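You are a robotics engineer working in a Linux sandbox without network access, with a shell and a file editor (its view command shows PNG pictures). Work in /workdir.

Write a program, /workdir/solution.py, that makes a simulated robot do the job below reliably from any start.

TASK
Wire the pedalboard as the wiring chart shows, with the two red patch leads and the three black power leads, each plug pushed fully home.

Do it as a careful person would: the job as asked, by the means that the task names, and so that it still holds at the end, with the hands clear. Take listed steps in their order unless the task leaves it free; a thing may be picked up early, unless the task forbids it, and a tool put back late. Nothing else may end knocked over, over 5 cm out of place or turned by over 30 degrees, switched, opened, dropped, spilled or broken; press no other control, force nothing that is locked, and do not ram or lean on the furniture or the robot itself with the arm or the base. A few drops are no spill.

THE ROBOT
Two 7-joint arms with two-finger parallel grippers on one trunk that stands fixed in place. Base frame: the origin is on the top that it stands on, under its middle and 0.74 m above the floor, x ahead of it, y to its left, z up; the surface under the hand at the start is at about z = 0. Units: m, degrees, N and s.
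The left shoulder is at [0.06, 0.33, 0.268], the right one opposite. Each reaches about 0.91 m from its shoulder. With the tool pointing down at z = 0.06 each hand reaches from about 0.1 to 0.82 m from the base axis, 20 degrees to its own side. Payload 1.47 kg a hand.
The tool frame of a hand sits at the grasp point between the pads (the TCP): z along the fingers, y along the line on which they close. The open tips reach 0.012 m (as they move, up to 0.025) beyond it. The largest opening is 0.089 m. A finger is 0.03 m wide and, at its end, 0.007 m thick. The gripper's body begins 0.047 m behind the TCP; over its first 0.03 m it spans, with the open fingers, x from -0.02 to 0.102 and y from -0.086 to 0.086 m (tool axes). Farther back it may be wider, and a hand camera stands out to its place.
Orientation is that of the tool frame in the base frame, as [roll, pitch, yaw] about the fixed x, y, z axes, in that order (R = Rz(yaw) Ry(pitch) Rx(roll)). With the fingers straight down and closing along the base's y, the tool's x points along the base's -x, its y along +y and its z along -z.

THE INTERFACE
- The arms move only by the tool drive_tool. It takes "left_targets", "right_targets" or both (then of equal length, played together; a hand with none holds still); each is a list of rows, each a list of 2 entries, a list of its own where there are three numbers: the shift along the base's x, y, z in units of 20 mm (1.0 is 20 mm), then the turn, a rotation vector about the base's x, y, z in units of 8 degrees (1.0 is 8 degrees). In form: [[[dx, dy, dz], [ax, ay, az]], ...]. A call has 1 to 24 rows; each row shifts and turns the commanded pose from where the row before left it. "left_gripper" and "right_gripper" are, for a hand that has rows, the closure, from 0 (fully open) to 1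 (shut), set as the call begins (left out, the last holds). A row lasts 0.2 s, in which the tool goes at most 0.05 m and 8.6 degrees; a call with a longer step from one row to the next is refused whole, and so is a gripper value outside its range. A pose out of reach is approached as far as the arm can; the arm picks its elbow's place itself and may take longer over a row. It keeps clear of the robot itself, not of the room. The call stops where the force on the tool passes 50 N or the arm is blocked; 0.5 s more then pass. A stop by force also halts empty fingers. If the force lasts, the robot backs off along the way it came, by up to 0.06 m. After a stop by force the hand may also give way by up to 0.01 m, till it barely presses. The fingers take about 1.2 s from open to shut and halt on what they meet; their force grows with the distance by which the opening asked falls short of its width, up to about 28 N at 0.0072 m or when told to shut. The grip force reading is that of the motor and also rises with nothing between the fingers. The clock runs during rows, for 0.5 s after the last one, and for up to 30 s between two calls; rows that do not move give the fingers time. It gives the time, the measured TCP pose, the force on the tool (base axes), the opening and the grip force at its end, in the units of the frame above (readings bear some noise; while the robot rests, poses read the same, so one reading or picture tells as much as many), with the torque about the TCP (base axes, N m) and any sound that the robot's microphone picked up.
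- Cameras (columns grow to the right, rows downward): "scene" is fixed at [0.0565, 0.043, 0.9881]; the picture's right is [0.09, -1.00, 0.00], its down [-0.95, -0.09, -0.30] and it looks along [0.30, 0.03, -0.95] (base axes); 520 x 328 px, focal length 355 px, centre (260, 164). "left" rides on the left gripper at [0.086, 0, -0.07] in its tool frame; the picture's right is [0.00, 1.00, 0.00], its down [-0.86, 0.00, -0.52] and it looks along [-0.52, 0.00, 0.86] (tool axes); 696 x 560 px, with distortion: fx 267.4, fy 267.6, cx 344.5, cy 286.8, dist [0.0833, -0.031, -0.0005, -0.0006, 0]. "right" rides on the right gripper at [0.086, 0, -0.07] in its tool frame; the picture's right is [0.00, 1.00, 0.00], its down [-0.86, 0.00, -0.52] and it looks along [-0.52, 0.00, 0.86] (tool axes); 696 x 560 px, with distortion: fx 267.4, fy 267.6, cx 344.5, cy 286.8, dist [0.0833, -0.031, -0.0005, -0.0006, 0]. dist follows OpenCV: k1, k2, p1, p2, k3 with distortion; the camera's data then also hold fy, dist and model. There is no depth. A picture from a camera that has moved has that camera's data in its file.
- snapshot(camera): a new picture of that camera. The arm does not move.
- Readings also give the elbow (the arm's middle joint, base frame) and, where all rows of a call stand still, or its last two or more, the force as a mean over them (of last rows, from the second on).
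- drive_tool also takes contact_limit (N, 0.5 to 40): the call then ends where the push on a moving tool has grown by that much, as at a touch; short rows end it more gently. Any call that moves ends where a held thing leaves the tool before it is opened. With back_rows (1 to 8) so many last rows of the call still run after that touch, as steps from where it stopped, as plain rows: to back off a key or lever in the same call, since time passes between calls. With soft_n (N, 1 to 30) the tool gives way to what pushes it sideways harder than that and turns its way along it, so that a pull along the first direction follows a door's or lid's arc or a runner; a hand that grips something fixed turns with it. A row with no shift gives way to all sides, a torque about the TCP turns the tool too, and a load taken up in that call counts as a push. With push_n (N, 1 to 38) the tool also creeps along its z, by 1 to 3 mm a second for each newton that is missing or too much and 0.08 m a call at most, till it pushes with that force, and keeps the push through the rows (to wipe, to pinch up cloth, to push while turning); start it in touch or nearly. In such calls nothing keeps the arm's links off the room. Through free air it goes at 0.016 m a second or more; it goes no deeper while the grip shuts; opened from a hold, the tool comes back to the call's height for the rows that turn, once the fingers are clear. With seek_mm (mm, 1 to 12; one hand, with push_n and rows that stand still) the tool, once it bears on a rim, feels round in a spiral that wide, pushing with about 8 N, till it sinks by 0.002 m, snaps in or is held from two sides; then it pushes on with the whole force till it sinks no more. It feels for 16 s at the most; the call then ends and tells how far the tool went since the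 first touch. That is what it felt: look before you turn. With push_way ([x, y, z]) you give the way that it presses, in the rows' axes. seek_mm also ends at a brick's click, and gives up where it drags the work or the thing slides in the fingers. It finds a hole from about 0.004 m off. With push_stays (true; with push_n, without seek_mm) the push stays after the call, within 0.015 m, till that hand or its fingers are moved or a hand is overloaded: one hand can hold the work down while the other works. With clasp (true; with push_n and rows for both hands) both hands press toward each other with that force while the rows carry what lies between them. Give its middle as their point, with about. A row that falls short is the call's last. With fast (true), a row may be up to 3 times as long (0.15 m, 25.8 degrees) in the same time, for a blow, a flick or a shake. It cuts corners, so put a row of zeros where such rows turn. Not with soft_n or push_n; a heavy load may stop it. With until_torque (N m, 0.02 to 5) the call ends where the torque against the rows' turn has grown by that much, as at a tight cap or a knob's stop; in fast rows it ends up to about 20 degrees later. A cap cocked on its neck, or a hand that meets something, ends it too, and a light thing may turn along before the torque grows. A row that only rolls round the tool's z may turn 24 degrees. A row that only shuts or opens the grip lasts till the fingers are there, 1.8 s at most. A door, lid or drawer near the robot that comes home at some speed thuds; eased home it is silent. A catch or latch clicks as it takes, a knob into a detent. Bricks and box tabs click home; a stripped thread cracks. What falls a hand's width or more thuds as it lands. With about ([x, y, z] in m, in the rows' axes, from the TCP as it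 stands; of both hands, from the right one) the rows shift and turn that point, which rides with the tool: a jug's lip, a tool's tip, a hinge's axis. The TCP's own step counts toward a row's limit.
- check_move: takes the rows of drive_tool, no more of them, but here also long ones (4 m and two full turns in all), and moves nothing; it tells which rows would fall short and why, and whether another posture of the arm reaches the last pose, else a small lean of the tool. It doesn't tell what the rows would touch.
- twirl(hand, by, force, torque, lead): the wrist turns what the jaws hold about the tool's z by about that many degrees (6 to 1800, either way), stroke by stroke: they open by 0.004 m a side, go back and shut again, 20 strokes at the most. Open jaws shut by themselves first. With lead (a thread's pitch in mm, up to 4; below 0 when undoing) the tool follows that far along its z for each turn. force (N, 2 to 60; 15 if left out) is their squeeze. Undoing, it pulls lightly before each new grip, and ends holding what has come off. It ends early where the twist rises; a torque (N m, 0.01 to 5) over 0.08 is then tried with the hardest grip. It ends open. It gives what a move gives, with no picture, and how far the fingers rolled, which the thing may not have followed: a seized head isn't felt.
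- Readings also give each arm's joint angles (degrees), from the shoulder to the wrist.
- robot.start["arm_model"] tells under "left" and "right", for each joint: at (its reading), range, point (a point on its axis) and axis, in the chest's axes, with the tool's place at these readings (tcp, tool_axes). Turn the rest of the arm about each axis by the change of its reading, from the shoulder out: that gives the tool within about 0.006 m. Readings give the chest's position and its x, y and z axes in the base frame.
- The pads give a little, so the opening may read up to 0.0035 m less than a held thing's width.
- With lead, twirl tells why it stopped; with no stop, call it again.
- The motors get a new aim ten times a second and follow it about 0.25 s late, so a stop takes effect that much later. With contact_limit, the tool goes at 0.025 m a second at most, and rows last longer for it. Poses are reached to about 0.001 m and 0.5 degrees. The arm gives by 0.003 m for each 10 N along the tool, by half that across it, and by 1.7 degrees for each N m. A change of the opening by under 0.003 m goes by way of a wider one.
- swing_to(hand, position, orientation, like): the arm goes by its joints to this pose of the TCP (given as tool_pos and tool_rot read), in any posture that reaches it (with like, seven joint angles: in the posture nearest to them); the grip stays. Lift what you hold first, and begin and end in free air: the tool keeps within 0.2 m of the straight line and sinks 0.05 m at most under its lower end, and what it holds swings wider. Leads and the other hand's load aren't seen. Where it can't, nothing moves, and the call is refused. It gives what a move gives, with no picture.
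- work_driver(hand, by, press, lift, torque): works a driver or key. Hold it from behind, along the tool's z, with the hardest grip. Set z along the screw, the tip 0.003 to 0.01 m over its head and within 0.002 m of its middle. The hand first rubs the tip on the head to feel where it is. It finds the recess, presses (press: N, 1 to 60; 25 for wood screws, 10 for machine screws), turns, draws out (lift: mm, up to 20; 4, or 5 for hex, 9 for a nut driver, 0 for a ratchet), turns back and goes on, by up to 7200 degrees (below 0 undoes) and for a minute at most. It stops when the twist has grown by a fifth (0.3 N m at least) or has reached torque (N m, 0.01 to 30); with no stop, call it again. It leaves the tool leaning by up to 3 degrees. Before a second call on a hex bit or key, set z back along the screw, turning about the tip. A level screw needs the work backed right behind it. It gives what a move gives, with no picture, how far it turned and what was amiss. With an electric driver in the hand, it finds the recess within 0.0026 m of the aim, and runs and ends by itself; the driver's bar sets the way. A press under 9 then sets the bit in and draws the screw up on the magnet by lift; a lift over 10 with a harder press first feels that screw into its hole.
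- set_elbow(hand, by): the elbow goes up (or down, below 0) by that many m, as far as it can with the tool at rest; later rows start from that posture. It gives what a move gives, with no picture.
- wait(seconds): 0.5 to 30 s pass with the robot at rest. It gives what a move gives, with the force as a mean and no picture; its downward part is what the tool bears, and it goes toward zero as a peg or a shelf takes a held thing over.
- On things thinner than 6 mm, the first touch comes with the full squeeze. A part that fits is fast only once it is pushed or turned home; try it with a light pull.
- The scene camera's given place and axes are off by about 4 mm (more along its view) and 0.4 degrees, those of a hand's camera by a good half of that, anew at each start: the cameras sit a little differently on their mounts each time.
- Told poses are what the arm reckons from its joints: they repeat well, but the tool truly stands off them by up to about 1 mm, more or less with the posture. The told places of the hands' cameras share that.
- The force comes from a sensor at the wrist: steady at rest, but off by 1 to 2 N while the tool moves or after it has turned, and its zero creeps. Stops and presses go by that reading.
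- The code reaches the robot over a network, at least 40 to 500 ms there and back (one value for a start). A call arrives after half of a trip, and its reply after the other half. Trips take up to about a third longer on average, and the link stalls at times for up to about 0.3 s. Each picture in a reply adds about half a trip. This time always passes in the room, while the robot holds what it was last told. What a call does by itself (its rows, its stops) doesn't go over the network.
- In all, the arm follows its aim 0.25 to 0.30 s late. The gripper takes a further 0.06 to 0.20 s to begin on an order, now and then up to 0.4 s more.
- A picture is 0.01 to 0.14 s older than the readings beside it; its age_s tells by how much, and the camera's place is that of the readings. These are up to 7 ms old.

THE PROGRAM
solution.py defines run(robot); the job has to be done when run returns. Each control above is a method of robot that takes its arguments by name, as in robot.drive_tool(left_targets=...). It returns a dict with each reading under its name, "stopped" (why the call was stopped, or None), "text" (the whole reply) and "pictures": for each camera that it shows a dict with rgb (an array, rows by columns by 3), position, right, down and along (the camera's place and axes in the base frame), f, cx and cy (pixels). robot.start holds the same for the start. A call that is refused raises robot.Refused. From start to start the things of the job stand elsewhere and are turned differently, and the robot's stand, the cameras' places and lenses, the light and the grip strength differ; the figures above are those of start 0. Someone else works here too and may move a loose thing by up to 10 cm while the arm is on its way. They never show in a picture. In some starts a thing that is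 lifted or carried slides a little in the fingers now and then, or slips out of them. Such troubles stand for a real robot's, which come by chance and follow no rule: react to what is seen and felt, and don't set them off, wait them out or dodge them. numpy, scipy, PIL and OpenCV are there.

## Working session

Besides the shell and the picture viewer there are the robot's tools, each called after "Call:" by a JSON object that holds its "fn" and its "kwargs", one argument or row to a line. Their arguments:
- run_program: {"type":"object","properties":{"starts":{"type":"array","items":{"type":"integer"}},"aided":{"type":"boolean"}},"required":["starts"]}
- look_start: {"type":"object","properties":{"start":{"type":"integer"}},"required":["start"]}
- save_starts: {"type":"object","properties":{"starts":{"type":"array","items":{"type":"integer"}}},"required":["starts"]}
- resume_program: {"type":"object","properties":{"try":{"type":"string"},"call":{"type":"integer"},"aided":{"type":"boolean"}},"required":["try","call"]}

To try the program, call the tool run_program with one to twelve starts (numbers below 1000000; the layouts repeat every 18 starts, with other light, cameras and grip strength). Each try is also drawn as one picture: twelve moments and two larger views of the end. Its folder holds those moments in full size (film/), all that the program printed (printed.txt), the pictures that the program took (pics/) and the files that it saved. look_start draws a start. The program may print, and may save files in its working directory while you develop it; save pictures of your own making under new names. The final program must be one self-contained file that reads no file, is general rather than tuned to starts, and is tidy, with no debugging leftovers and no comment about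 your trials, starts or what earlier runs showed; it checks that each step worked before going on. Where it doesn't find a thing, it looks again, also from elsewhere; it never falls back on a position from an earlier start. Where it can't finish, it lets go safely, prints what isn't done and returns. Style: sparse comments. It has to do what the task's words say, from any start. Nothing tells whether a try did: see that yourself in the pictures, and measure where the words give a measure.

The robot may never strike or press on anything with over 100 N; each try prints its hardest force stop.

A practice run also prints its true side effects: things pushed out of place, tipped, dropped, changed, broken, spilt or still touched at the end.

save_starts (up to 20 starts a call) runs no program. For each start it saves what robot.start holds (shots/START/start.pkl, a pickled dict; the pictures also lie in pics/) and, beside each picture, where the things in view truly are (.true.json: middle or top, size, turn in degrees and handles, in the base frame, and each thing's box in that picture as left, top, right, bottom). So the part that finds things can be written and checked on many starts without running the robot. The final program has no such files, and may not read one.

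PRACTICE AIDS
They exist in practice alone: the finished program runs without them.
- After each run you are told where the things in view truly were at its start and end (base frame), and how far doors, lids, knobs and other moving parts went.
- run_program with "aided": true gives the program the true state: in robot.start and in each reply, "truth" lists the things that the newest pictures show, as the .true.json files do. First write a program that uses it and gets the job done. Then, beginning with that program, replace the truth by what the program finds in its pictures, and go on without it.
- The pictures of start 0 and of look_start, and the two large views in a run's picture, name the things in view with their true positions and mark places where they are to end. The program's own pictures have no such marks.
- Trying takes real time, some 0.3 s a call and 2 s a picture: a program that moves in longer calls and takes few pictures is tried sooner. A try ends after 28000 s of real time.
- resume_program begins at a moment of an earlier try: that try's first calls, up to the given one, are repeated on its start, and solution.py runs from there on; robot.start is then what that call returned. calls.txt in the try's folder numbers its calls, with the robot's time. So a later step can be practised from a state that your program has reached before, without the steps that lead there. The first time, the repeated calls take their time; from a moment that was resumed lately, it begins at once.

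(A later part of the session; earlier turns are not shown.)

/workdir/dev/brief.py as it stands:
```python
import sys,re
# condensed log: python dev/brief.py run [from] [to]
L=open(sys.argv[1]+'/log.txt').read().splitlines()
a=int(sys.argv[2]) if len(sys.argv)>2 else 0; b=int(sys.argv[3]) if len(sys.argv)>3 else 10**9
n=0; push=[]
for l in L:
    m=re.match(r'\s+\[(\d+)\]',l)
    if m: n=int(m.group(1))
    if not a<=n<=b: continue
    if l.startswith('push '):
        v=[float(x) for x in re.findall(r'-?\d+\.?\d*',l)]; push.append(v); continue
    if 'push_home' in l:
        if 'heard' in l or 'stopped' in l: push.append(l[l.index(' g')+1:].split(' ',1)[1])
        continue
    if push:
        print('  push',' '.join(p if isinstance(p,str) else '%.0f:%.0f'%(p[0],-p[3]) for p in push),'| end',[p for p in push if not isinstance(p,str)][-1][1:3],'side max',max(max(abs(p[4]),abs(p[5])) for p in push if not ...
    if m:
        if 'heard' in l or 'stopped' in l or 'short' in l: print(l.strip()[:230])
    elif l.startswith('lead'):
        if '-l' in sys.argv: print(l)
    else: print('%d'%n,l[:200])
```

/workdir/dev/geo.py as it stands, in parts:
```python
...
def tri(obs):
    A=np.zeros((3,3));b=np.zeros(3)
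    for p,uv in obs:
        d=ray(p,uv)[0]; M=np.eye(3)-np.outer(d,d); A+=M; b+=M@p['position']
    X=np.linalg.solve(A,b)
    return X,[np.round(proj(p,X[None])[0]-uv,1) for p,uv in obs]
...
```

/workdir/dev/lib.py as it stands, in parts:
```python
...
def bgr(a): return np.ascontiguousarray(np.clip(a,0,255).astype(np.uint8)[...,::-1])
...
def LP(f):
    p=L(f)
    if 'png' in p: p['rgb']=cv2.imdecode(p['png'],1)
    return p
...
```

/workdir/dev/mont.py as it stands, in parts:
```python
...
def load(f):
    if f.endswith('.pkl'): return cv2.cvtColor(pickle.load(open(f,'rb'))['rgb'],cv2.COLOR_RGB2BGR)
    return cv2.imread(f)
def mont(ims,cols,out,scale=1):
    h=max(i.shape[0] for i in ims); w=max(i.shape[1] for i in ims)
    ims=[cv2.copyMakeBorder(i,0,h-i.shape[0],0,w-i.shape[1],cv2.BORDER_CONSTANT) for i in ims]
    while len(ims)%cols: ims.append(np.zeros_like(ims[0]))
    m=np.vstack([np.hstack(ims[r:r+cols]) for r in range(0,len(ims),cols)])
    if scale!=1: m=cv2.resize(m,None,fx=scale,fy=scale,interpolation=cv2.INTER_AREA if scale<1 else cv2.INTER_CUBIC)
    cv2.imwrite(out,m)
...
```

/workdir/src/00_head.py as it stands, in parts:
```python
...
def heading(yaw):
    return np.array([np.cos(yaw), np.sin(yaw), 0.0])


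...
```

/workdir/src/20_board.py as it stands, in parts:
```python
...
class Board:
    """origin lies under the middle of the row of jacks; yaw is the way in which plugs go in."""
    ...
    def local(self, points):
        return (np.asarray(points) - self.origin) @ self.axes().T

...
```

```bash
cd /workdir && ls runs v | head -120; ls runs/007_start21 | head -80; cat dev/geo.py dev/mont.py; python - <<'E'
import pickle
s=pickle.load(open('shots/0/start.pkl','rb'))
print(s.keys()); 
import json; print(json.dumps(s['arm_model'])[:3000])
E
```

```text
runs:
002_start0
003_start0
004_start0
005_start19
005_start20
005_start21
005_start23
005_start24
005_start25
005_start27
005_start29
005_start30
005_start32
005_start33
005_start34
006_start0
007_start21
007_start30

v:
a.png
b.png
scene0.png
scene1.png
calls.txt
film
film.png
log.txt
p002_prepare.pkl
p003_prepare.pkl
p005_look_from.pkl
p007_look_from.pkl
p009_look_from.pkl
p012_look_from.pkl
p014_look_from.pkl
p021_look_from.pkl
p024_pick_up.pkl
p030_sight_jack.pkl
p032_sight_jack.pkl
p034_sight_jack.pkl
p040_look_from.pkl
p043_pick_up.pkl
p049_sight_jack.pkl
p051_sight_jack.pkl
p053_sight_jack.pkl
p067_look_from.pkl
p071_pick_up.pkl
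p077_sight_jack.pkl
p079_sight_jack.pkl
p081_sight_jack.pkl
p094_look_from.pkl
p097_pick_up.pkl
p103_sight_jack.pkl
p105_sight_jack.pkl
p107_sight_jack.pkl
p130_look_from.pkl
p133_pick_up.pkl
p139_sight_jack.pkl
p141_sight_jack.pkl
p143_sight_jack.pkl
p165_look_from.pkl
p167_look_from.pkl
p169_look_from.pkl
p173_pick_up.pkl
p179_sight_jack.pkl
p181_sight_jack.pkl
p183_sight_jack.pkl
p189_look_from.pkl
p191_look_from.pkl
p193_look_from.pkl
p197_pick_up.pkl
p203_sight_jack.pkl
p205_sight_jack.pkl
p207_sight_jack.pkl
p213_look_from.pkl
p217_pick_up.pkl
p223_sight_jack.pkl
p225_sight_jack.pkl
p227_sight_jack.pkl
p241_look_from.pkl
p245_pick_up.pkl
p249_look_from.pkl
p258_look_from.pkl
p267_look_from.pkl
p270_pick_up.pkl
p276_sight_jack.pkl
p278_sight_jack.pkl
p280_sight_jack.pkl
p286_look_from.pkl
p290_pick_up.pkl
p296_sight_jack.pkl
p298_sight_jack.pkl
p300_sight_jack.pkl
p314_look_from.pkl
p318_pick_up.pkl
p324_sight_jack.pkl
p326_sight_jack.pkl
p328_sight_jack.pkl
p350_look_from.pkl
p354_pick_up.pkl
p360_sight_jack.pkl
p362_sight_jack.pkl
p364_sight_jack.pkl
p370_look_from.pkl
import numpy as np, cv2, pickle
def L(f): return pickle.load(open(f,'rb'))
def camR(p): return np.array([p['right'],p['down'],p['along']],float)
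def K(p): return np.array([[p['f'],0,p['cx']],[0,p.get('fy',p['f']),p['cy']],[0,0,1.]])
def proj(p,X):
    X=np.asarray(X,float); c=(X-p['position'])@camR(p).T
    x=c[...,0]/c[...,2]; y=c[...,1]/c[...,2]
    k=p.get('dist',np.zeros(5)); r2=x*x+y*y
    g=1+k[0]*r2+k[1]*r2*r2+k[4]*r2**3
    xd=x*g+2*k[2]*x*y+k[3]*(r2+2*x*x); yd=y*g+k[2]*(r2+2*y*y)+2*k[3]*x*y
    uv=np.stack([p['f']*xd+p['cx'],p.get('fy',p['f'])*yd+p['cy']],-1)
    uv[(c[...,2]<0.01)|(r2>3.2)]=-1e4
    return uv
def ray(p,uv):
    u=cv2.undistortPointsIter(np.array(uv,float).reshape(-1,1,2),K(p),np.array(p.get('dist',np.zeros(5))),None,None,(3,50,1e-9)).reshape(-1,2)
    d=np.c_[u,np.ones(len(u))]@camR(p); return d/np.linalg.norm(d,axis=1)[:,None]
def tri(obs):
    A=np.zeros((3,3));b=np.zeros(3)
    for p,uv in obs:
        d=ray(p,uv)[0]; M=np.eye(3)-np.outer(d,d); A+=M; b+=M@p['position']
    X=np.linalg.solve(A,b)
    return X,[np.round(proj(p,X[None])[0]-uv,1) for p,uv in obs]
def ortho(p,o,eu,ev,w,h,res):
    u,v=np.meshgrid(np.arange(w)*res,np.arange(h)*res)
    X=np.array(o)+u[...,None]*np.array(eu)+v[...,None]*np.array(ev)
    uv=proj(p,X).astype(np.float32)
    return cv2.remap(p['rgb'],uv[...,0],uv[...,1],cv2.INTER_CUBIC)
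def save(f,im): cv2.imwrite(f,cv2.cvtColor(im,cv2.COLOR_RGB2BGR) if im.ndim==3 else im)
import sys,cv2,numpy as np,pickle
def load(f):
    if f.endswith('.pkl'): return cv2.cvtColor(pickle.load(open(f,'rb'))['rgb'],cv2.COLOR_RGB2BGR)
    return cv2.imread(f)
def mont(ims,cols,out,scale=1):
    h=max(i.shape[0] for i in ims); w=max(i.shape[1] for i in ims)
    ims=[cv2.copyMakeBorder(i,0,h-i.shape[0],0,w-i.shape[1],cv2.BORDER_CONSTANT) for i in ims]
    while len(ims)%cols: ims.append(np.zeros_like(ims[0]))
    m=np.vstack([np.hstack(ims[r:r+cols]) for r in range(0,len(ims),cols)])
    if scale!=1: m=cv2.resize(m,None,fx=scale,fy=scale,interpolation=cv2.INTER_AREA if scale<1 else cv2.INTER_CUBIC)
    cv2.imwrite(out,m)
if __name__=='__main__':
    mont([load(f) for f in sys.argv[4:]],int(sys.argv[2]),sys.argv[1],float(sys.argv[3]))
dict_keys(['stopped', 'text', 'time_s', 'left_tool_pos', 'left_tool_rot', 'left_wrist_force', 'left_ft_torque', 'left_finger_gap', 'left_grip_force', 'left_joint angles', 'left_elbow', 'right_tool_pos', 'right_tool_rot', 'right_wrist_force', 'right_ft_torque', 'right_finger_gap', 'right_grip_force', 'right_joint angles', 'right_elbow', 'chest position', 'chest axes', 'pictures', 'arm_model'])
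{"left": {"at": [61.64, -29.08, -24.09, 124.12, -11.53, 82.93, -138.25], "range": [[-175.0, 175.0], [-116.0, 118.0], [-175.0, 175.0], [-3.0, 181.0], [-175.0, 175.0], [-95.0, 178.0], [-175.0, 175.0]], "point": [[0.06, 0.33, 0.0], [0.06, 0.33, 0.0], [-0.0076, 0.4553, 0.2561], [0.0311, 0.4286, 0.2794], [0.302, 0.2077, 0.3126], [0.302, 0.2077, 0.3126], [0.3588, 0.1571, 0.2156]], "axis": [[0.0, 0.0, -1.0], [0.88, 0.475, 0.0], [0.2309, -0.4277, -0.874], [0.6339, 0.7475, -0.1984], [-0.7406, 0.6606, 0.123], [0.6657, 0.7462, 0.0001], [-0.0001, 0.0, 1.0]], "slides": [false, false, false, false, false, false, false], "tcp": [0.3588, 0.1571, 0.0658], "tool_axes": [[-1.0, -0.0002, -0.0001], [-0.0002, 1.0, 0.0], [0.0001, 0.0, -1.0]]}, "right": {"at": [61.37, -29.93, -23.21, 119.1, -11.36, 88.67, -139.04], "range": [[-175.0, 175.0], [-116.0, 118.0], [-175.0, 175.0], [-3.0, 181.0], [-175.0, 175.0], [-95.0, 178.0], [-175.0, 175.0]], "point": [[0.06, -0.33, 0.0], [0.06, -0.33, 0.0], [-0.01, -0.4583, 0.254], [0.0282, -0.4315, 0.278], [0.2969, -0.2163, 0.3469], [0.2969, -0.2163, 0.3469], [0.3543, -0.166, 0.2501]], "axis": [[0.0, 0.0, 1.0], [-0.8777, 0.4791, 0.0], [-0.239, -0.4379, 0.8667], [-0.6431, 0.7401, 0.1966], [0.7519, 0.6589, -0.0208], [-0.6591, 0.7521, -0.0003], [0.0019, 0.0013, -1.0]], "slides": [false, false, false, false, false, false, false], "tcp": [0.3546, -0.1658, 0.1003], "tool_axes": [[-1.0, -0.0047, -0.002], [-0.0047, 1.0, 0.0013], [0.0019, 0.0013, -1.0]]}}
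```

View /workdir/start0/pics/000_scene.png

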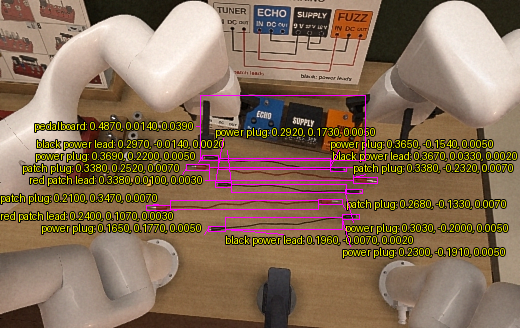

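```bash
cd /workdir && cat > /tmp/m.py <<'E'
exec(open('/workdir/dev/lib.py').read())
fs=sorted(glob.glob('runs/005_start*/p006*'))
print(fs)
ims=[]
for f in fs:
    p=LP(f); im=bgr(p['rgb'])[60:480].copy(); cv2.putText(im,str(int(f.split('start')[1].split('/')[0])%18),(10,30),0,1,(255,255,255),2); ims.append(im)
mont(ims,3,'v/a.png',0.9)
fs=[glob.glob('runs/007_start21/p%03d*'%n)[0] for n in (21,165,241,267,350,443)]
mont([bgr(LP(f)['rgb'])[60:480] for f in fs],3,'v/b.png',0.9)
E
python /tmp/m.py
```

```text
['runs/005_start19/p006_run.pkl', 'runs/005_start20/p006_run.pkl', 'runs/005_start21/p006_run.pkl', 'runs/005_start23/p006_run.pkl', 'runs/005_start24/p006_run.pkl', 'runs/005_start25/p006_run.pkl', 'runs/005_start27/p006_run.pkl', 'runs/005_start29/p006_run.pkl', 'runs/005_start30/p006_run.pkl', 'runs/005_start32/p006_run.pkl', 'runs/005_start33/p006_run.pkl', 'runs/005_start34/p006_run.pkl']
```

View /workdir/v/a.png

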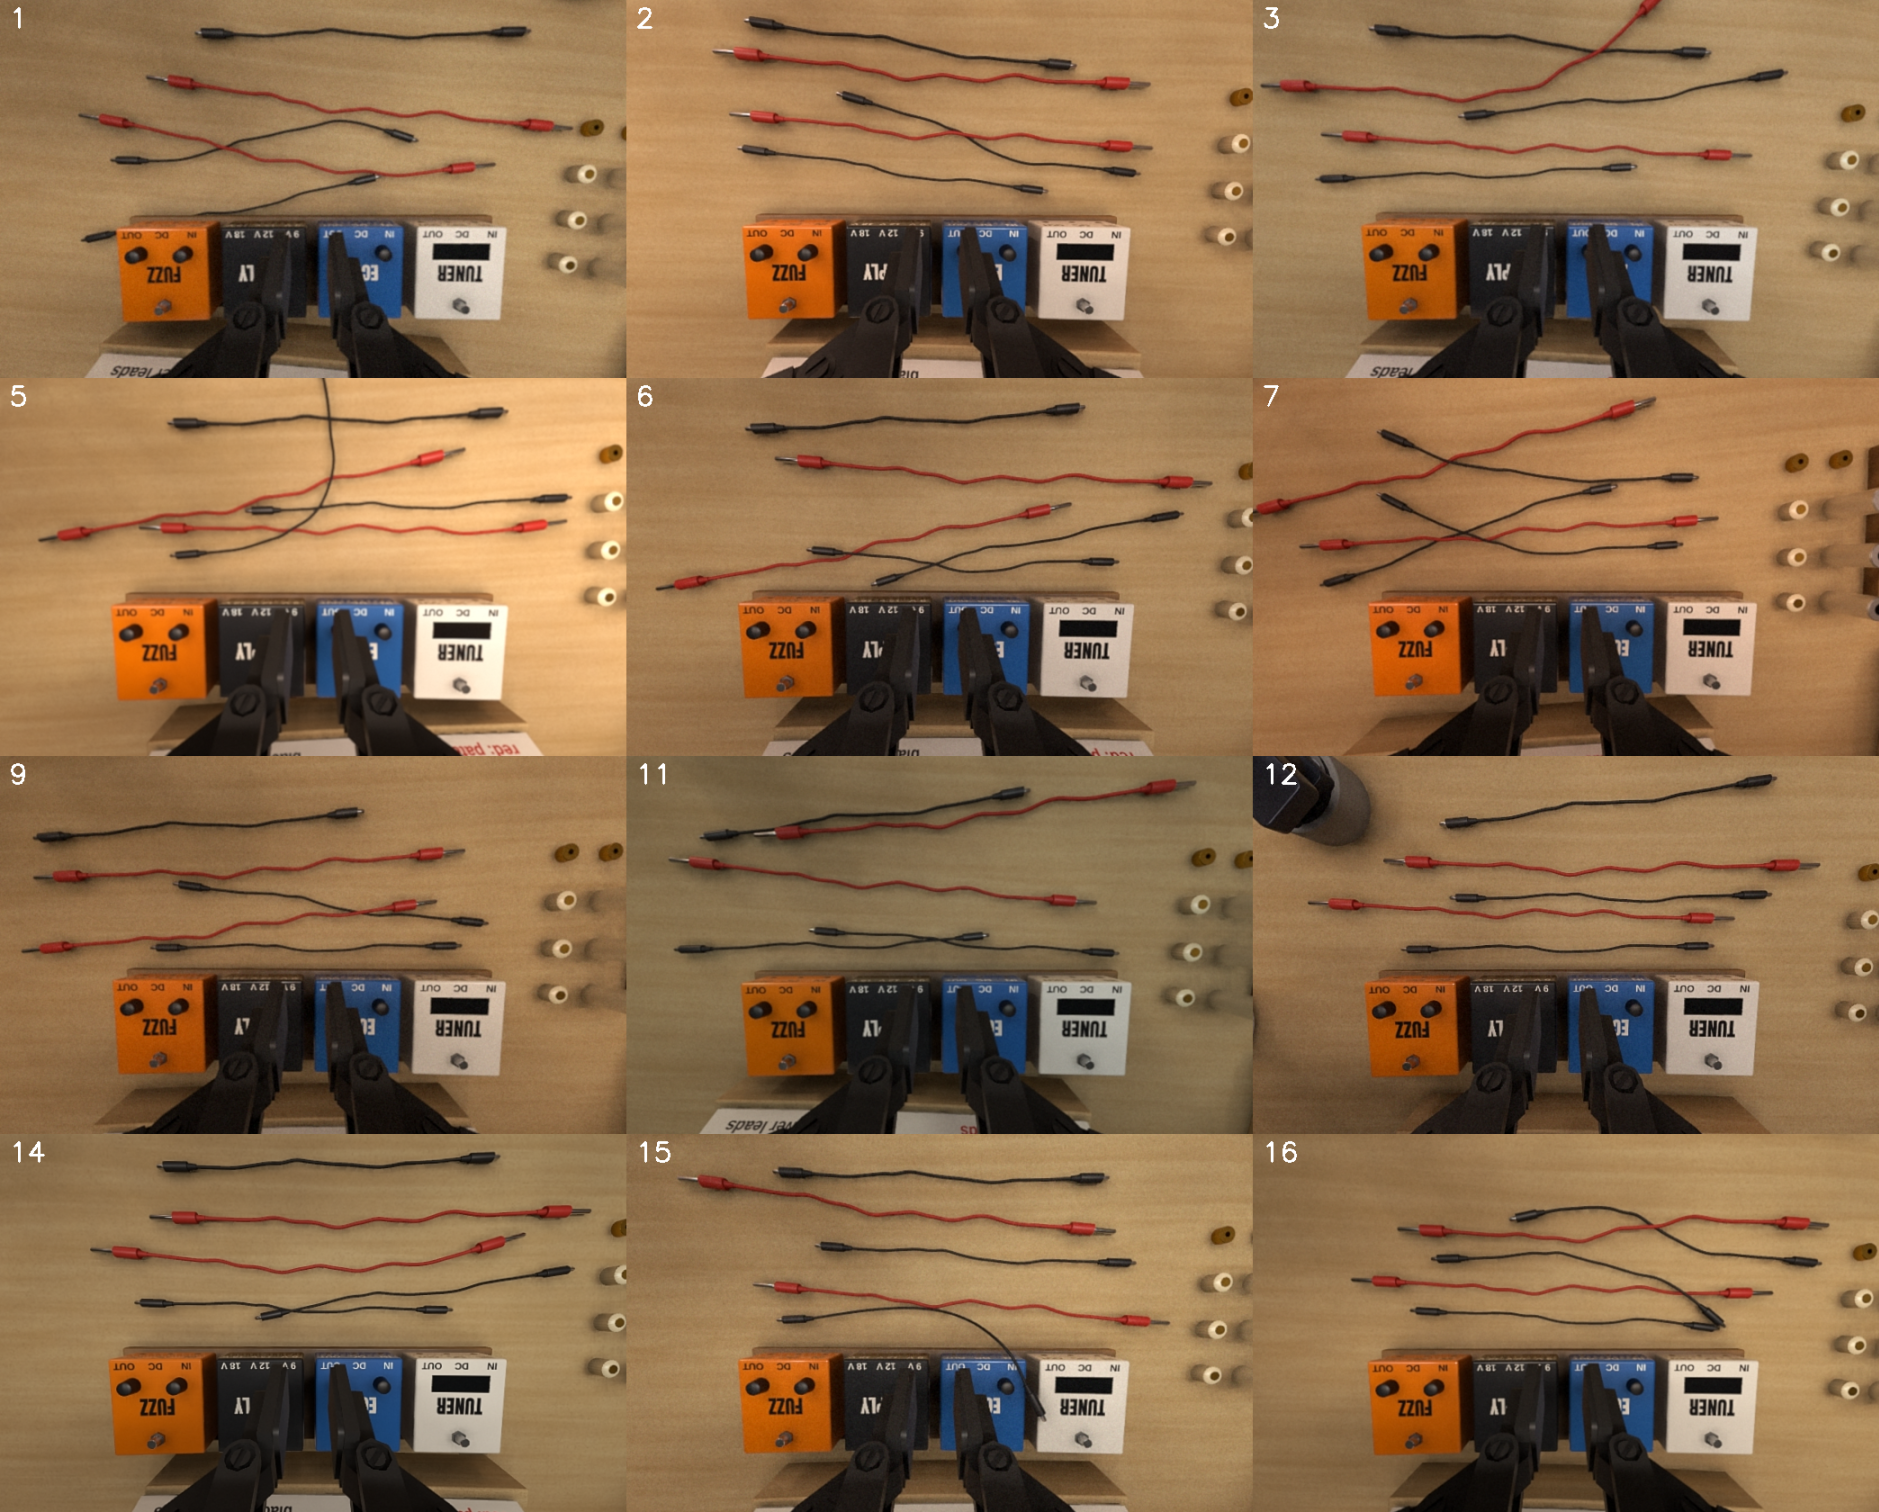

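View /workdir/v/b.png

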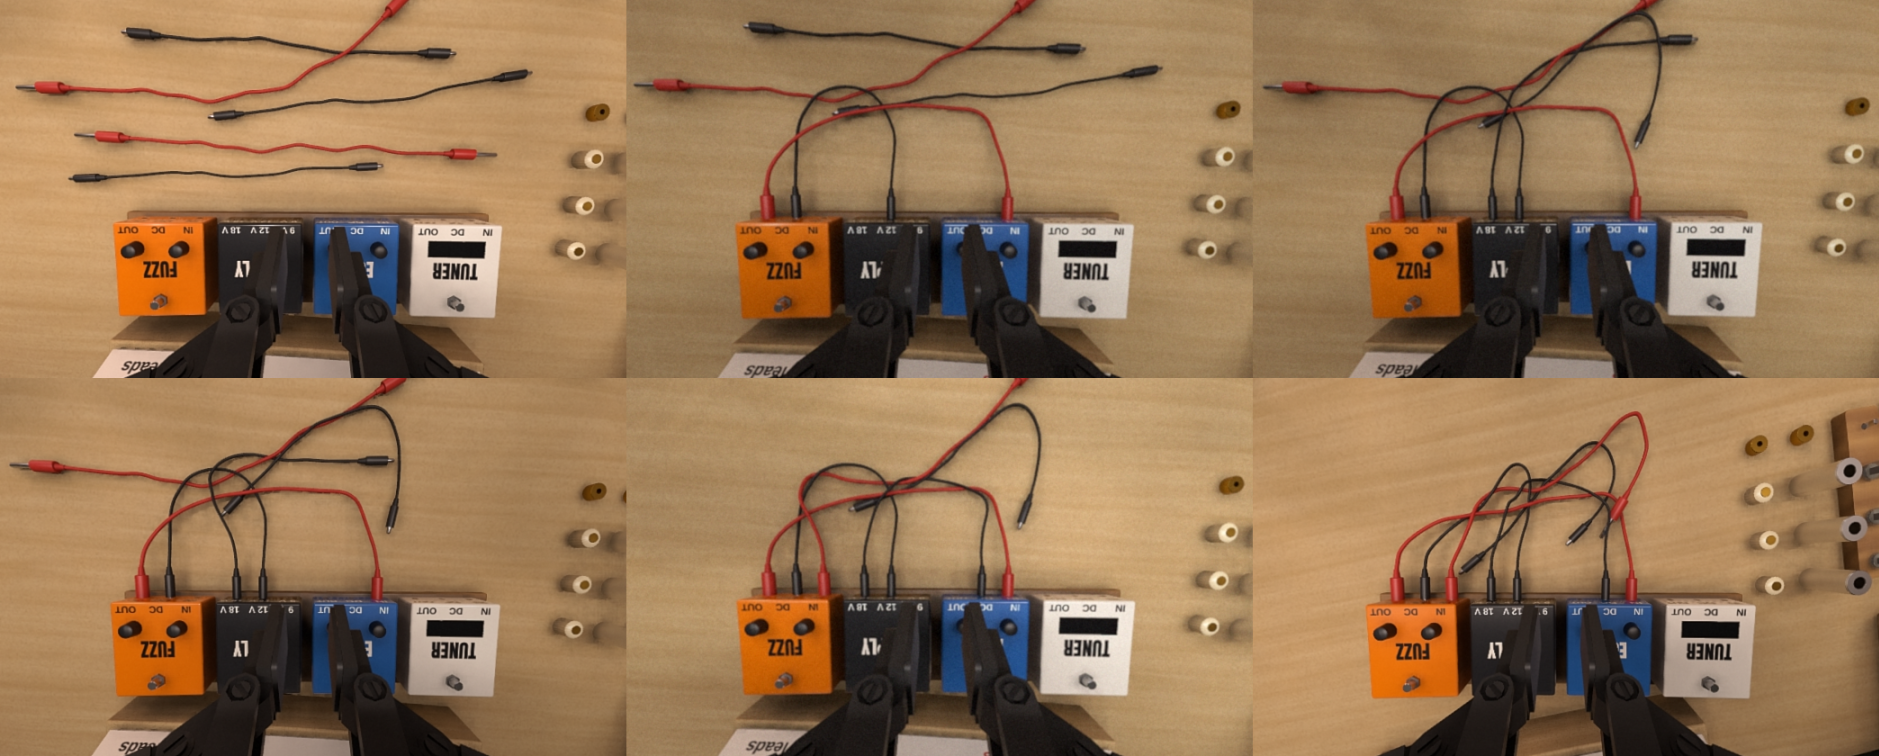

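```bash
cd /workdir && cat > /tmp/m.py <<'E'
exec(open('/workdir/dev/lib.py').read())
for s in range(18):
    T={}
    for f in glob.glob(f'shots/{s}/pics/*.true.json')+glob.glob(f'shots/{s}/*.true.json'):
        d=json.load(open(f)); d=d if isinstance(d,list) else d.get('things',d)
        for t in d: T[(t['name'],tuple(t.get('centre',t.get('top',[0]))))]=t
    b=[t for t in T.values() if t['name']=='pedalboard']
    if s==0: print(b, set(k[0] for k in T))
    print(s,[ (t['centre'],t.get('turn_deg',t.get('turn')), ) for t in b])
p=LP('runs/007_start21/p443_look_from.pkl')
for t in p['truth']: print({k:v for k,v in t.items() if k!='box'})
E
python /tmp/m.py; grep -n "draw_out" runs/007_start21/log.txt | head -20
```

```text
[{'name': 'pedalboard', 'centre': [0.487, 0.014, 0.039], 'size': [0.48, 0.128, 0.078], 'yaw': -96.0, 'tilt': 0, 'foot_top_z': [0.0, 0.078], 'box': [68, 218, 409, 334]}] {'power plug', 'pedalboard', 'red patch lead', 'black power lead', 'patch plug'}
0 [([0.487, 0.014, 0.039], None)]
1 [([0.488, 0.039, 0.04], None)]
2 [([0.504, -0.003, 0.039], None)]
3 []
4 [([0.482, -0.016, 0.039], None)]
5 []
6 []
7 []
8 []
9 []
10 []
11 [([0.5, 0.053, 0.039], None)]
12 []
13 []
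14 [([0.498, -0.014, 0.039], None)]
15 [([0.485, 0.013, 0.039], None)]
16 []
17 [([0.488, -0.014, 0.039], None)]
{'name': 'red patch lead', 'centre': [0.31, 0.084, 0.021], 'corners': [[0.401, 0.198, 0.033], [0.301, 0.198, 0.005], [0.306, -0.068, 0.031], [0.34, -0.091, 0.034]], 'top_z': 0.034}
{'name': 'patch plug', 'centre': [0.432, 0.191, 0.034], 'size': [0.014, 0.014, 0.068], 'yaw': -101.0, 'tilt': 91, 'foot_top_z': [0.023, 0.044]}
{'name': 'patch plug', 'centre': [0.371, -0.098, 0.034], 'size': [0.014, 0.014, 0.068], 'yaw': -102.0, 'tilt': 90, 'foot_top_z': [0.024, 0.044]}
{'name': 'red patch lead', 'centre': [0.269, 0.125, 0.021], 'corners': [[0.353, -0.026, 0.034], [0.272, 0.234, 0.026], [0.216, 0.236, 0.026], [0.348, -0.025, 0.033]], 'top_z': 0.037}
{'name': 'patch plug', 'centre': [0.325, 0.193, 0.012], 'size': [0.014, 0.014, 0.068], 'yaw': -168.0, 'tilt': 74, 'foot_top_z': [-0.006, 0.03]}
{'name': 'patch plug', 'centre': [0.384, -0.033, 0.034], 'size': [0.014, 0.014, 0.068], 'yaw': -103.0, 'tilt': 90, 'foot_top_z': [0.026, 0.042]}
{'name': 'black power lead', 'centre': [0.296, 0.038, 0.024], 'corners': [[0.371, 0.054, 0.033], [0.246, 0.092, 0.016], [0.24, 0.075, 0.02], [0.346, -0.058, 0.033]], 'top_z': 0.033}
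{'name': 'power plug', 'centre': [0.392, 0.049, 0.034], 'size': [0.011, 0.011, 0.048], 'yaw': 61.0, 'tilt': 92, 'foot_top_z': [0.027, 0.04]}
{'name': 'power plug', 'centre': [0.367, -0.063, 0.033], 'size': [0.011, 0.011, 0.048], 'yaw': -106.0, 'tilt': 92, 'foot_top_z': [0.026, 0.041]}
{'name': 'black power lead', 'centre': [0.279, 0.131, 0.006], 'corners': [[0.337, 0.01, 0.006], [0.269, 0.205, 0.002], [0.229, 0.187, 0.005], [0.337, 0.01, 0.006]], 'top_z': 0.012}
{'name': 'power plug', 'centre': [0.336, 0.143, 0.006], 'size': [0.011, 0.011, 0.048], 'yaw': -147.0, 'tilt': 90, 'foot_top_z': [-0.002, 0.013]}
{'name': 'power plug', 'centre': [0.347, -0.01, 0.006], 'size': [0.011, 0.011, 0.048], 'yaw': 32.0, 'tilt': 90, 'foot_top_z': [0.0, 0.011]}
{'name': 'black power lead', 'centre': [0.31, 0.116, 0.023], 'corners': [[0.394, 0.166, 0.031], [0.304, 0.181, 0.017], [0.263, 0.09, 0.023], [0.363, 0.022, 0.035]], 'top_z': 0.035}
{'name': 'power plug', 'centre': [0.415, 0.161, 0.033], 'size': [0.011, 0.011, 0.048], 'yaw': -101.0, 'tilt': 94, 'foot_top_z': [0.024, 0.042]}
{'name': 'power plug', 'centre': [0.384, 0.017, 0.034], 'size': [0.011, 0.011, 0.048], 'yaw': 41.0, 'tilt': 89, 'foot_top_z': [0.028, 0.04]}
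{'name': 'pedalboard', 'centre': [0.474, 0.09, 0.039], 'size': [0.48, 0.128, 0.078], 'yaw': -102.0, 'tilt': 0, 'foot_top_z': [0.0, 0.078]}
417:   [252] 350s draw_out l [210.7, 106.4, 40.1] [179.7, 0.1, -81.9] F[0.7, -0.3, -1.1] g16.1 
418:   [253] 352s draw_out l [211.1, 105.9, 28.5] [179.7, 0.1, -81.9] F[-0.2, 0.5, 1.7] g16.1 stopped in row 9 (left hand): the force on the tool changed by as much as was asked; the commanded pose now lies on the row's line, as far along as the tool got
419:   [254] 354s draw_out l [211.0, 105.8, 28.8] [179.7, 0.1, -81.9] F[-0.8, 0.2, 1.4] g0.0 
432:   [260] 369s draw_out l [213.7, 88.4, 40.5] [-179.7, 0.2, -81.6] F[-0.3, 0.5, 0.3] g16.1 
433:   [261] 371s draw_out l [213.8, 87.6, 25.5] [-179.8, 0.1, -81.6] F[0.5, -0.2, 0.5] g16.1 stopped in row 9 (left hand): the force on the tool changed by as much as was asked; the commanded pose now lies on the row's line, as far along as the tool got
434:   [262] 372s draw_out l [213.8, 87.6, 25.4] [-179.7, 0.1, -81.6] F[0.2, -0.2, -0.2] g3.1 
435:   [263] 375s draw_out l [269.8, 32.2, 29.5] [179.8, -0.1, -82.0] F[0.1, 0.4, 0.4] g3.1 
611:   [372] 526s draw_out l [237.9, 100.8, 40.1] [179.9, -0.3, -154.7] F[0.2, -0.4, -0.6] g16.1 
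612:   [373] 529s draw_out l [238.1, 100.2, 25.4] [180.0, -0.3, -154.7] F[-0.2, 0.1, 0.4] g16.1 stopped in row 9 (left hand): the force on the tool changed by as much as was asked; the commanded pose now lies on the row's line, as far along as the tool got
613:   [374] 530s draw_out l [238.1, 100.2, 25.3] [180.0, -0.3, -154.7] F[0.2, -0.2, 0.2] g3.1 
614:   [375] 534s draw_out l [297.3, -38.5, 33.2] [-179.9, 0.6, -154.7] F[0.8, 1.2, 7.6] g3.1 
629:   [385] 557s draw_out l [288.0, 79.1, 40.6] [179.9, 0.1, -92.0] F[0.8, -0.8, 0.3] g16.1 
630:   [386] 559s draw_out l [289.3, 78.3, 33.1] [-180.0, 0.0, -92.1] F[0.5, -0.3, 1.9] g15.5 stopped in row 7 (left hand): the force on the tool changed by as much as was asked; the commanded pose now lies on the row's line, as far along as the tool got
631:   [387] 564s draw_out l [288.7, 79.5, 33.2] [-180.0, -0.1, -92.0] F[1.0, -0.3, 0.7] g2.5 
632:   [388] 566s draw_out l [279.1, 61.3, 101.7] [-180.0, -0.2, -91.7] F[0.2, 0.2, 0.0] g0.3 stopped in row 7 (left hand): the held thing left the tool; the commanded pose is now the measured one
675:   [417] 604s draw_out l [283.0, 226.3, 40.2] [-179.8, -0.1, 151.5] F[0.3, 0.0, -0.1] g15.5 
676:   [418] 607s draw_out l [283.4, 226.4, 25.4] [-179.9, 0.0, 151.6] F[0.1, -0.1, 0.2] g15.5 stopped in row 9 (left hand): the force on the tool changed by as much as was asked; the commanded pose now lies on the row's line, as far along as the tool got
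677:   [419] 608s draw_out l [283.4, 226.4, 25.3] [-179.9, 0.0, 151.6] F[0.0, 0.1, -0.3] g2.8 
678:   [420] 610s draw_out l [283.3, 276.4, 29.7] [179.7, 0.1, 151.6] F[-0.2, -0.3, -0.2] g3.1 
718:   [446] 653s draw_out r [269.9, 239.8, 42.4] [179.8, 0.1, 145.4] F[-1.5, 0.7, -0.2] g16.4 
```

```bash
cd /workdir && ls runs/007_start21/film; cat > /tmp/m2.py <<'E'
exec(open('/workdir/dev/lib.py').read())
a=cv2.imread(sorted(glob.glob('runs/007_start21/film/*'))[0]); print(a.shape)
ims=[a]+[bgr(LP(glob.glob('runs/007_start21/p%03d*'%n)[0])['rgb']) for n in (30,103,5)]
mont(ims,2,'v/a.png',1)
E
python /tmp/m2.py
```

```text
00_0s.png
01_38s.png
02_64s.png
03_98s.png
04_124s.png
05_173s.png
06_215s.png
07_301s.png
08_372s.png
09_515s.png
10_604s.png
11_675s.png
(400, 640, 3)
```

View /workdir/v/a.png

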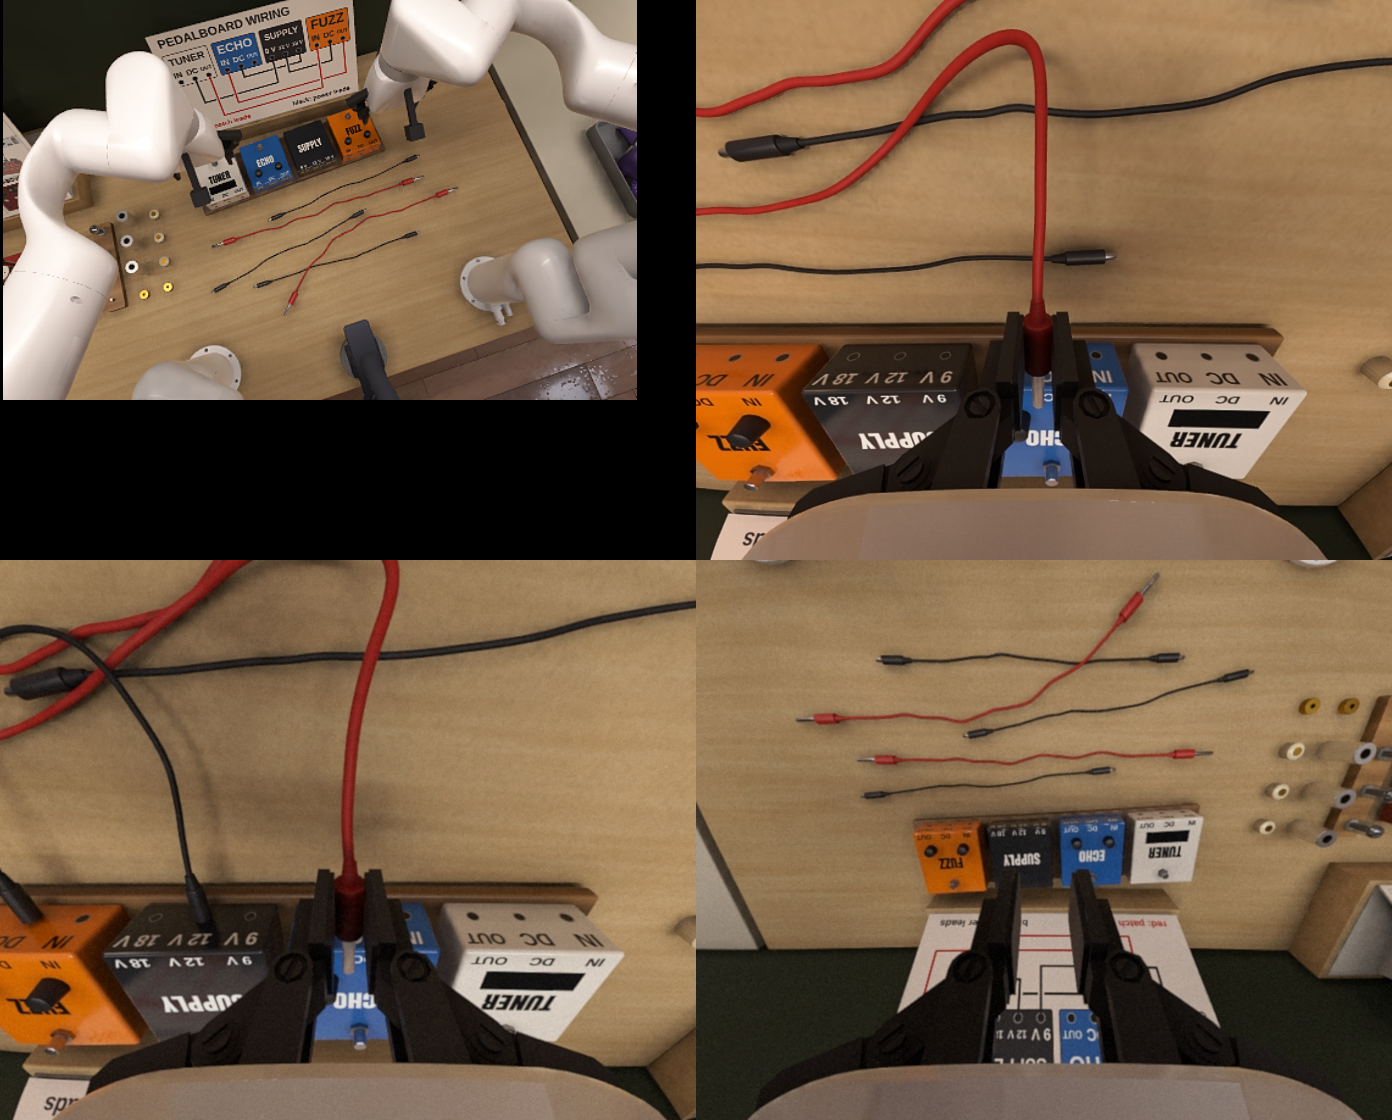

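```bash
cd /workdir && cat > /tmp/m.py <<'E'
exec(open('/workdir/dev/lib.py').read())
from geo import tri
a,b,c=[LP(glob.glob('runs/007_start21/p%03d*'%n)[0]) for n in (5,21,443)]
B=Board(*b['board'])
for o in ([(a,(600,190)),(b,(659,235.5)),(c,(568,185.6))],[(a,(583,231)),(b,(649,288))],[(a,(571,267)),(b,(640,338))],[(a,(669,193)),(c,(662,162))],[(a,(649,238)),(c,(668,225.6))],[(a,(629,278)),(c,(671,286.7))],[(a,(613,146)),(b,(664,184))]):
    X,e=tri([(p,np.array(u,float)) for p,u in o]); print(X.round(3),B.local(X).round(3),e)
for f in sorted(glob.glob('runs/005_start*/p006*')):
    p=LP(f); t=[t for t in p['truth'] if t['name']=='pedalboard'][0]; yaw=np.radians(t['yaw']+90)
    print(int(f.split('start')[1].split('/')[0])%18,(np.array(t['centre'])-0.057*heading(yaw)).round(3),t['yaw']+90)
E
python /tmp/m.py; grep -n "sight_jack\|jacks" runs/007_start21/log.txt | head -12; head -40 runs/007_start21/log.txt
```

```text
[ 0.334  0.394 -0.002] [-0.081  0.379 -0.002] [array([-2.6,  0. ]), array([ 0.6, -0.2]), array([ 2.8, -0.7])]
[ 0.398  0.399 -0.006] [-0.016  0.379 -0.006] [array([-0.1, -0.1]), array([0.2, 0.1])]
[ 0.463  0.405 -0.011] [ 0.049  0.381 -0.011] [array([-0.1, -0.2]), array([0.2, 0.2])]
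[0.335 0.455 0.041] [-0.076  0.439  0.041] [array([-2.6, -0.3]), array([ 3.9, -0.7])]
[0.402 0.471 0.026] [-0.008  0.451  0.026] [array([-2. , -0.5]), array([ 3.2, -0.1])]
[ 0.483  0.511 -0.013] [ 0.076  0.486 -0.013] [array([-1.2, -0.6]), array([2.2, 0.4])]
[ 0.272  0.402 -0.013] [-0.142  0.39  -0.013] [array([-0.9, -0.6]), array([1.3, 0.6])]
1 [0.431 0.034 0.04 ] 5.0
2 [ 0.447 -0.004  0.039] 1.0
3 [0.438 0.022 0.039] 3.0
5 [ 0.441 -0.004  0.039] -3.0
6 [ 0.444 -0.013  0.039] 0.0
7 [0.428 0.072 0.039] -4.0
9 [0.426 0.055 0.039] -1.0
11 [0.443 0.051 0.039] 2.0
12 [0.357 0.057 0.039] -44.0
14 [ 0.441 -0.015  0.039] 1.0
15 [0.428 0.014 0.039] -1.0
16 [ 0.423 -0.001  0.039] 2.0
45:   [29] 46s sight_jack l [370.3, 62.7, 110.0] [179.8, -0.1, -176.3] F[-0.7, 0.4, 0.6] g13.9 
46:   [30] snapshot left sight_jack
47:jacks 3 [0, 1, 2, 6, 7, 8, 9, 10] [-0.1  0.2  0. ] -0.22
48:   [31] 48s sight_jack l [364.6, 152.6, 110.0] [179.9, -0.1, -176.2] F[-0.3, 0.0, 0.3] g13.9 
49:   [32] snapshot left sight_jack
50:jacks 3 [4, 5, 6, 7, 8] [ 0.3 -0.5  0. ] -0.23
51:   [33] 50s sight_jack l [371.5, 37.7, 110.4] [179.8, -0.1, -176.3] F[-0.8, 0.6, 0.9] g13.9 
52:   [34] snapshot left sight_jack
53:jacks 3 [0, 1, 2, 7, 8, 9, 10, 11] [0.  0.3 0. ] -0.22
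76:   [48] 74s sight_jack l [379.9, -85.6, 110.1] [179.7, 0.0, -176.3] F[-0.5, -0.1, 0.4] g10.9 
77:   [49] snapshot left sight_jack
78:jacks 7 [2, 3, 4, 5, 6, 10, 11] [-0.3  1.1  0. ] -0.24
   [1] 2s prepare l [249.8, 380.2, 329.7] [-179.9, 0.0, -180.0] F[0.0, 0.2, 0.0] g22.3 r [250.2, -380.1, 329.7] [179.9, 0.2, 179.8] F[0.2, 0.1, 0.3] g22.0 
   [2] snapshot left prepare
   [3] snapshot right prepare
   [4] 6s look_from r [375.8, 0.6, 377.8] [-179.8, -7.9, -179.9] F[0.5, 0.3, 0.6] g22.0 
   [5] snapshot right look_from
   [6] 9s look_from r [505.7, 26.2, 347.9] [-179.9, 46.0, -176.3] F[-1.1, 0.0, -1.1] g22.0 
   [7] snapshot right look_from
   [8] 11s look_from r [367.0, 17.1, 164.0] [-179.8, 15.1, -176.2] F[-0.6, 0.0, -0.3] g22.0 
   [9] snapshot right look_from
   [10] 14s park r [249.8, -380.4, 329.9] [179.5, 0.2, 179.9] F[0.0, 0.2, 0.0] g22.0 
   [11] 18s look_from l [367.8, 19.3, 165.7] [180.0, 14.9, -176.5] F[0.2, 0.6, 0.0] g22.3 
   [12] snapshot left look_from
   [13] 21s look_from l [430.1, 21.0, 240.1] [-180.0, -25.0, -176.7] F[-0.2, 0.2, 0.1] g22.3 
   [14] snapshot left look_from
standing {}
lead red 2.7 (None, [-165.0, -331.0], -90, 0.89) (None, [-270.0, 111.0], 132, 0.95)
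lead red 2.9 (None, [-105.0, -264.0], -92, 0.94) (None, [-85.0, 208.0], 88, 0.93)
lead black 3.6 (None, [-183.0, 260.0], 98, 0.99) (None, [-136.0, -112.0], -83, 0.98)
lead black 3.4 (None, [-231.0, -212.0], -94, 0.99) (None, [-211.0, 164.0], 88, 0.98)
lead black 6.1 (None, [-50.0, -295.0], -88, 0.94) (None, [-69.0, 79.0], 93, 0.98)
MOVE black 8 0.0 [ -50. -295.]
   [15] check ['right_targets'] 'right hand would fall short: row 5 (row 5: the arm would meet the other arm; short by 0.003 m and 1.0 degrees; no clear posture reaches the last pose from here; it does with the tool turned by [10.0, 11.0, 0.0] degrees about the base axes)'
   [16] check ['left_targets'] 'left hand would fall short: row 2, 3 (row 2: joint 7 at its end (1 is at the shoulder); short by 0.021 m and 6.0 degrees; another posture of the arm reaches the last pose)'
   [17] check ['left_targets'] "left hand would fall short: row 9 (row 9: the arm would meet the robot's body; short by 0.046 m and 20.0 degrees; another posture of the arm reaches the last pose)"
SETBACK a plug is out of reach
   [18] 26s let_go l [430.2, 21.2, 240.1] [-180.0, -25.0, -176.7] F[0.2, 0.1, 0.1] g26.4 
   [19] 28s let_go l [429.5, 21.1, 270.1] [-180.0, -25.0, -176.7] F[0.3, 0.2, 0.2] g26.4 
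   [20] 29s look_from l [431.5, 21.4, 240.8] [-179.9, -24.9, -176.2] F[0.0, -0.1, 0.1] g22.3 
   [21] snapshot left look_from
standing {}
lead red 2.7 (None, [-270.0, 111.0], 133, 0.95) (None, [-165.0, -331.0], -90, 0.94)
lead red 3.3 (None, [-105.0, -263.0], -92, 0.94) (None, [-85.0, 208.0], 87, 0.94)
lead black 3.5 (None, [-211.0, 165.0], 89, 0.99) (None, [-231.0, -211.0], -94, 0.98)
lead black 4.5 (None, [-183.0, 261.0], 98, 0.98) (None, [-136.0, -112.0], -83, 0.98)
lead black 6.9 (None, [-50.0, -297.0], -88, 0.96) (None, [-69.0, 80.0], 93, 0.97)
MOVE red 3 0.0 [-85. 208.]
   [22] check ['left_targets'] 'every row is in reach'
   [23] 36s pick_up l [339.2, 220.0, 110.5] [-179.9, -0.1, -88.7] F[0.5, 0.4, -0.5] g30.4 
   [24] snapshot left pick_up
hover [1.1 0.1 0. ] -0.5 1.0 0.019 0.025 0.0
```

```bash
cd /workdir && cat > /tmp/m.py <<'E'
exec(open('/workdir/dev/lib.py').read())
last=None
for f in sorted(glob.glob('runs/007_start21/p*look_from*')):
    p=L(f); t=[t for t in p['truth'] if t['name']=='pedalboard']
    if t and (t[0]['centre'],t[0]['yaw'],len(p['seated']))!=last: last=(t[0]['centre'],t[0]['yaw'],len(p['seated'])); print(f[-20:],last)
E
python /tmp/m.py; grep -oh "heard[^|]*" runs/*/log.txt runs/*/printed.txt runs/*/calls.txt | sort | uniq -c; python dev/brief.py runs/007_start21 | grep "push" | cut -c1-260
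```

```text
1/p009_look_from.pkl ([0.495, 0.025, 0.039], -87.0, 0)
1/p067_look_from.pkl ([0.495, 0.025, 0.039], -87.0, 1)
1/p094_look_from.pkl ([0.495, 0.025, 0.039], -87.0, 2)
1/p130_look_from.pkl ([0.495, 0.025, 0.039], -87.0, 3)
1/p165_look_from.pkl ([0.495, 0.025, 0.039], -87.0, 4)
1/p241_look_from.pkl ([0.495, 0.025, 0.039], -87.0, 5)
1/p314_look_from.pkl ([0.495, 0.025, 0.039], -87.0, 6)
1/p350_look_from.pkl ([0.496, 0.025, 0.039], -87.0, 7)
1/p381_look_from.pkl ([0.474, 0.09, 0.039], -102.0, 7)
      1 heard: pop']
      7 heard: snap
      2 heard: snap']
  push -15:-0 -11:0 -10:1 -8:2 -6:3 -6:5 -4:7 -3:6 heard: snap -0:6 | end [-0.2, -0.8] side max 2.2
  push -16:-0 -11:-0 -11:0 -9:2 -8:3 -6:6 -5:8 heard: snap -2:6 | end [-1.1, -1.4] side max 2.5
  push -34:-0 -30:-0 -27:0 -26:2 -25:4 -23:2 -18:2 -15:4 -13:3 -9:4 -8:8 -8:8 -8:11 -5:9 -2:9 -1:9 1:9 heard: snap 3:10 | end [-1.9, -2.0] side max 3.2
  push -33:-0 -30:-0 -27:0 -26:0 -24:0 -20:0 -16:5 -15:3 -13:3 -11:3 -9:10 -8:10 -6:10 -5:10 -2:10 -0:10 heard: snap 1:10 | end [-0.6, -1.0] side max 5.3
  push -16:-0 -12:0 -11:2 -9:2 -7:4 -7:6 -6:8 -3:6 heard: snap -1:8 | end [0.1, -0.7] side max 3.5
  push -16:-0 -12:0 -10:1 -9:2 -7:4 -6:5 -5:7 -3:6 heard: snap -1:8 | end [-0.8, -1.1] side max 2.0
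  push -33:-0 -29:0 -28:3 -27:5 -24:1 -20:2 -17:3 -14:3 -12:4 -12:6 -11:7 -10:11 -9:9 -6:9 -4:9 -2:9 heard: snap -0:9 | end [-2.0, -1.1] side max 3.3
```

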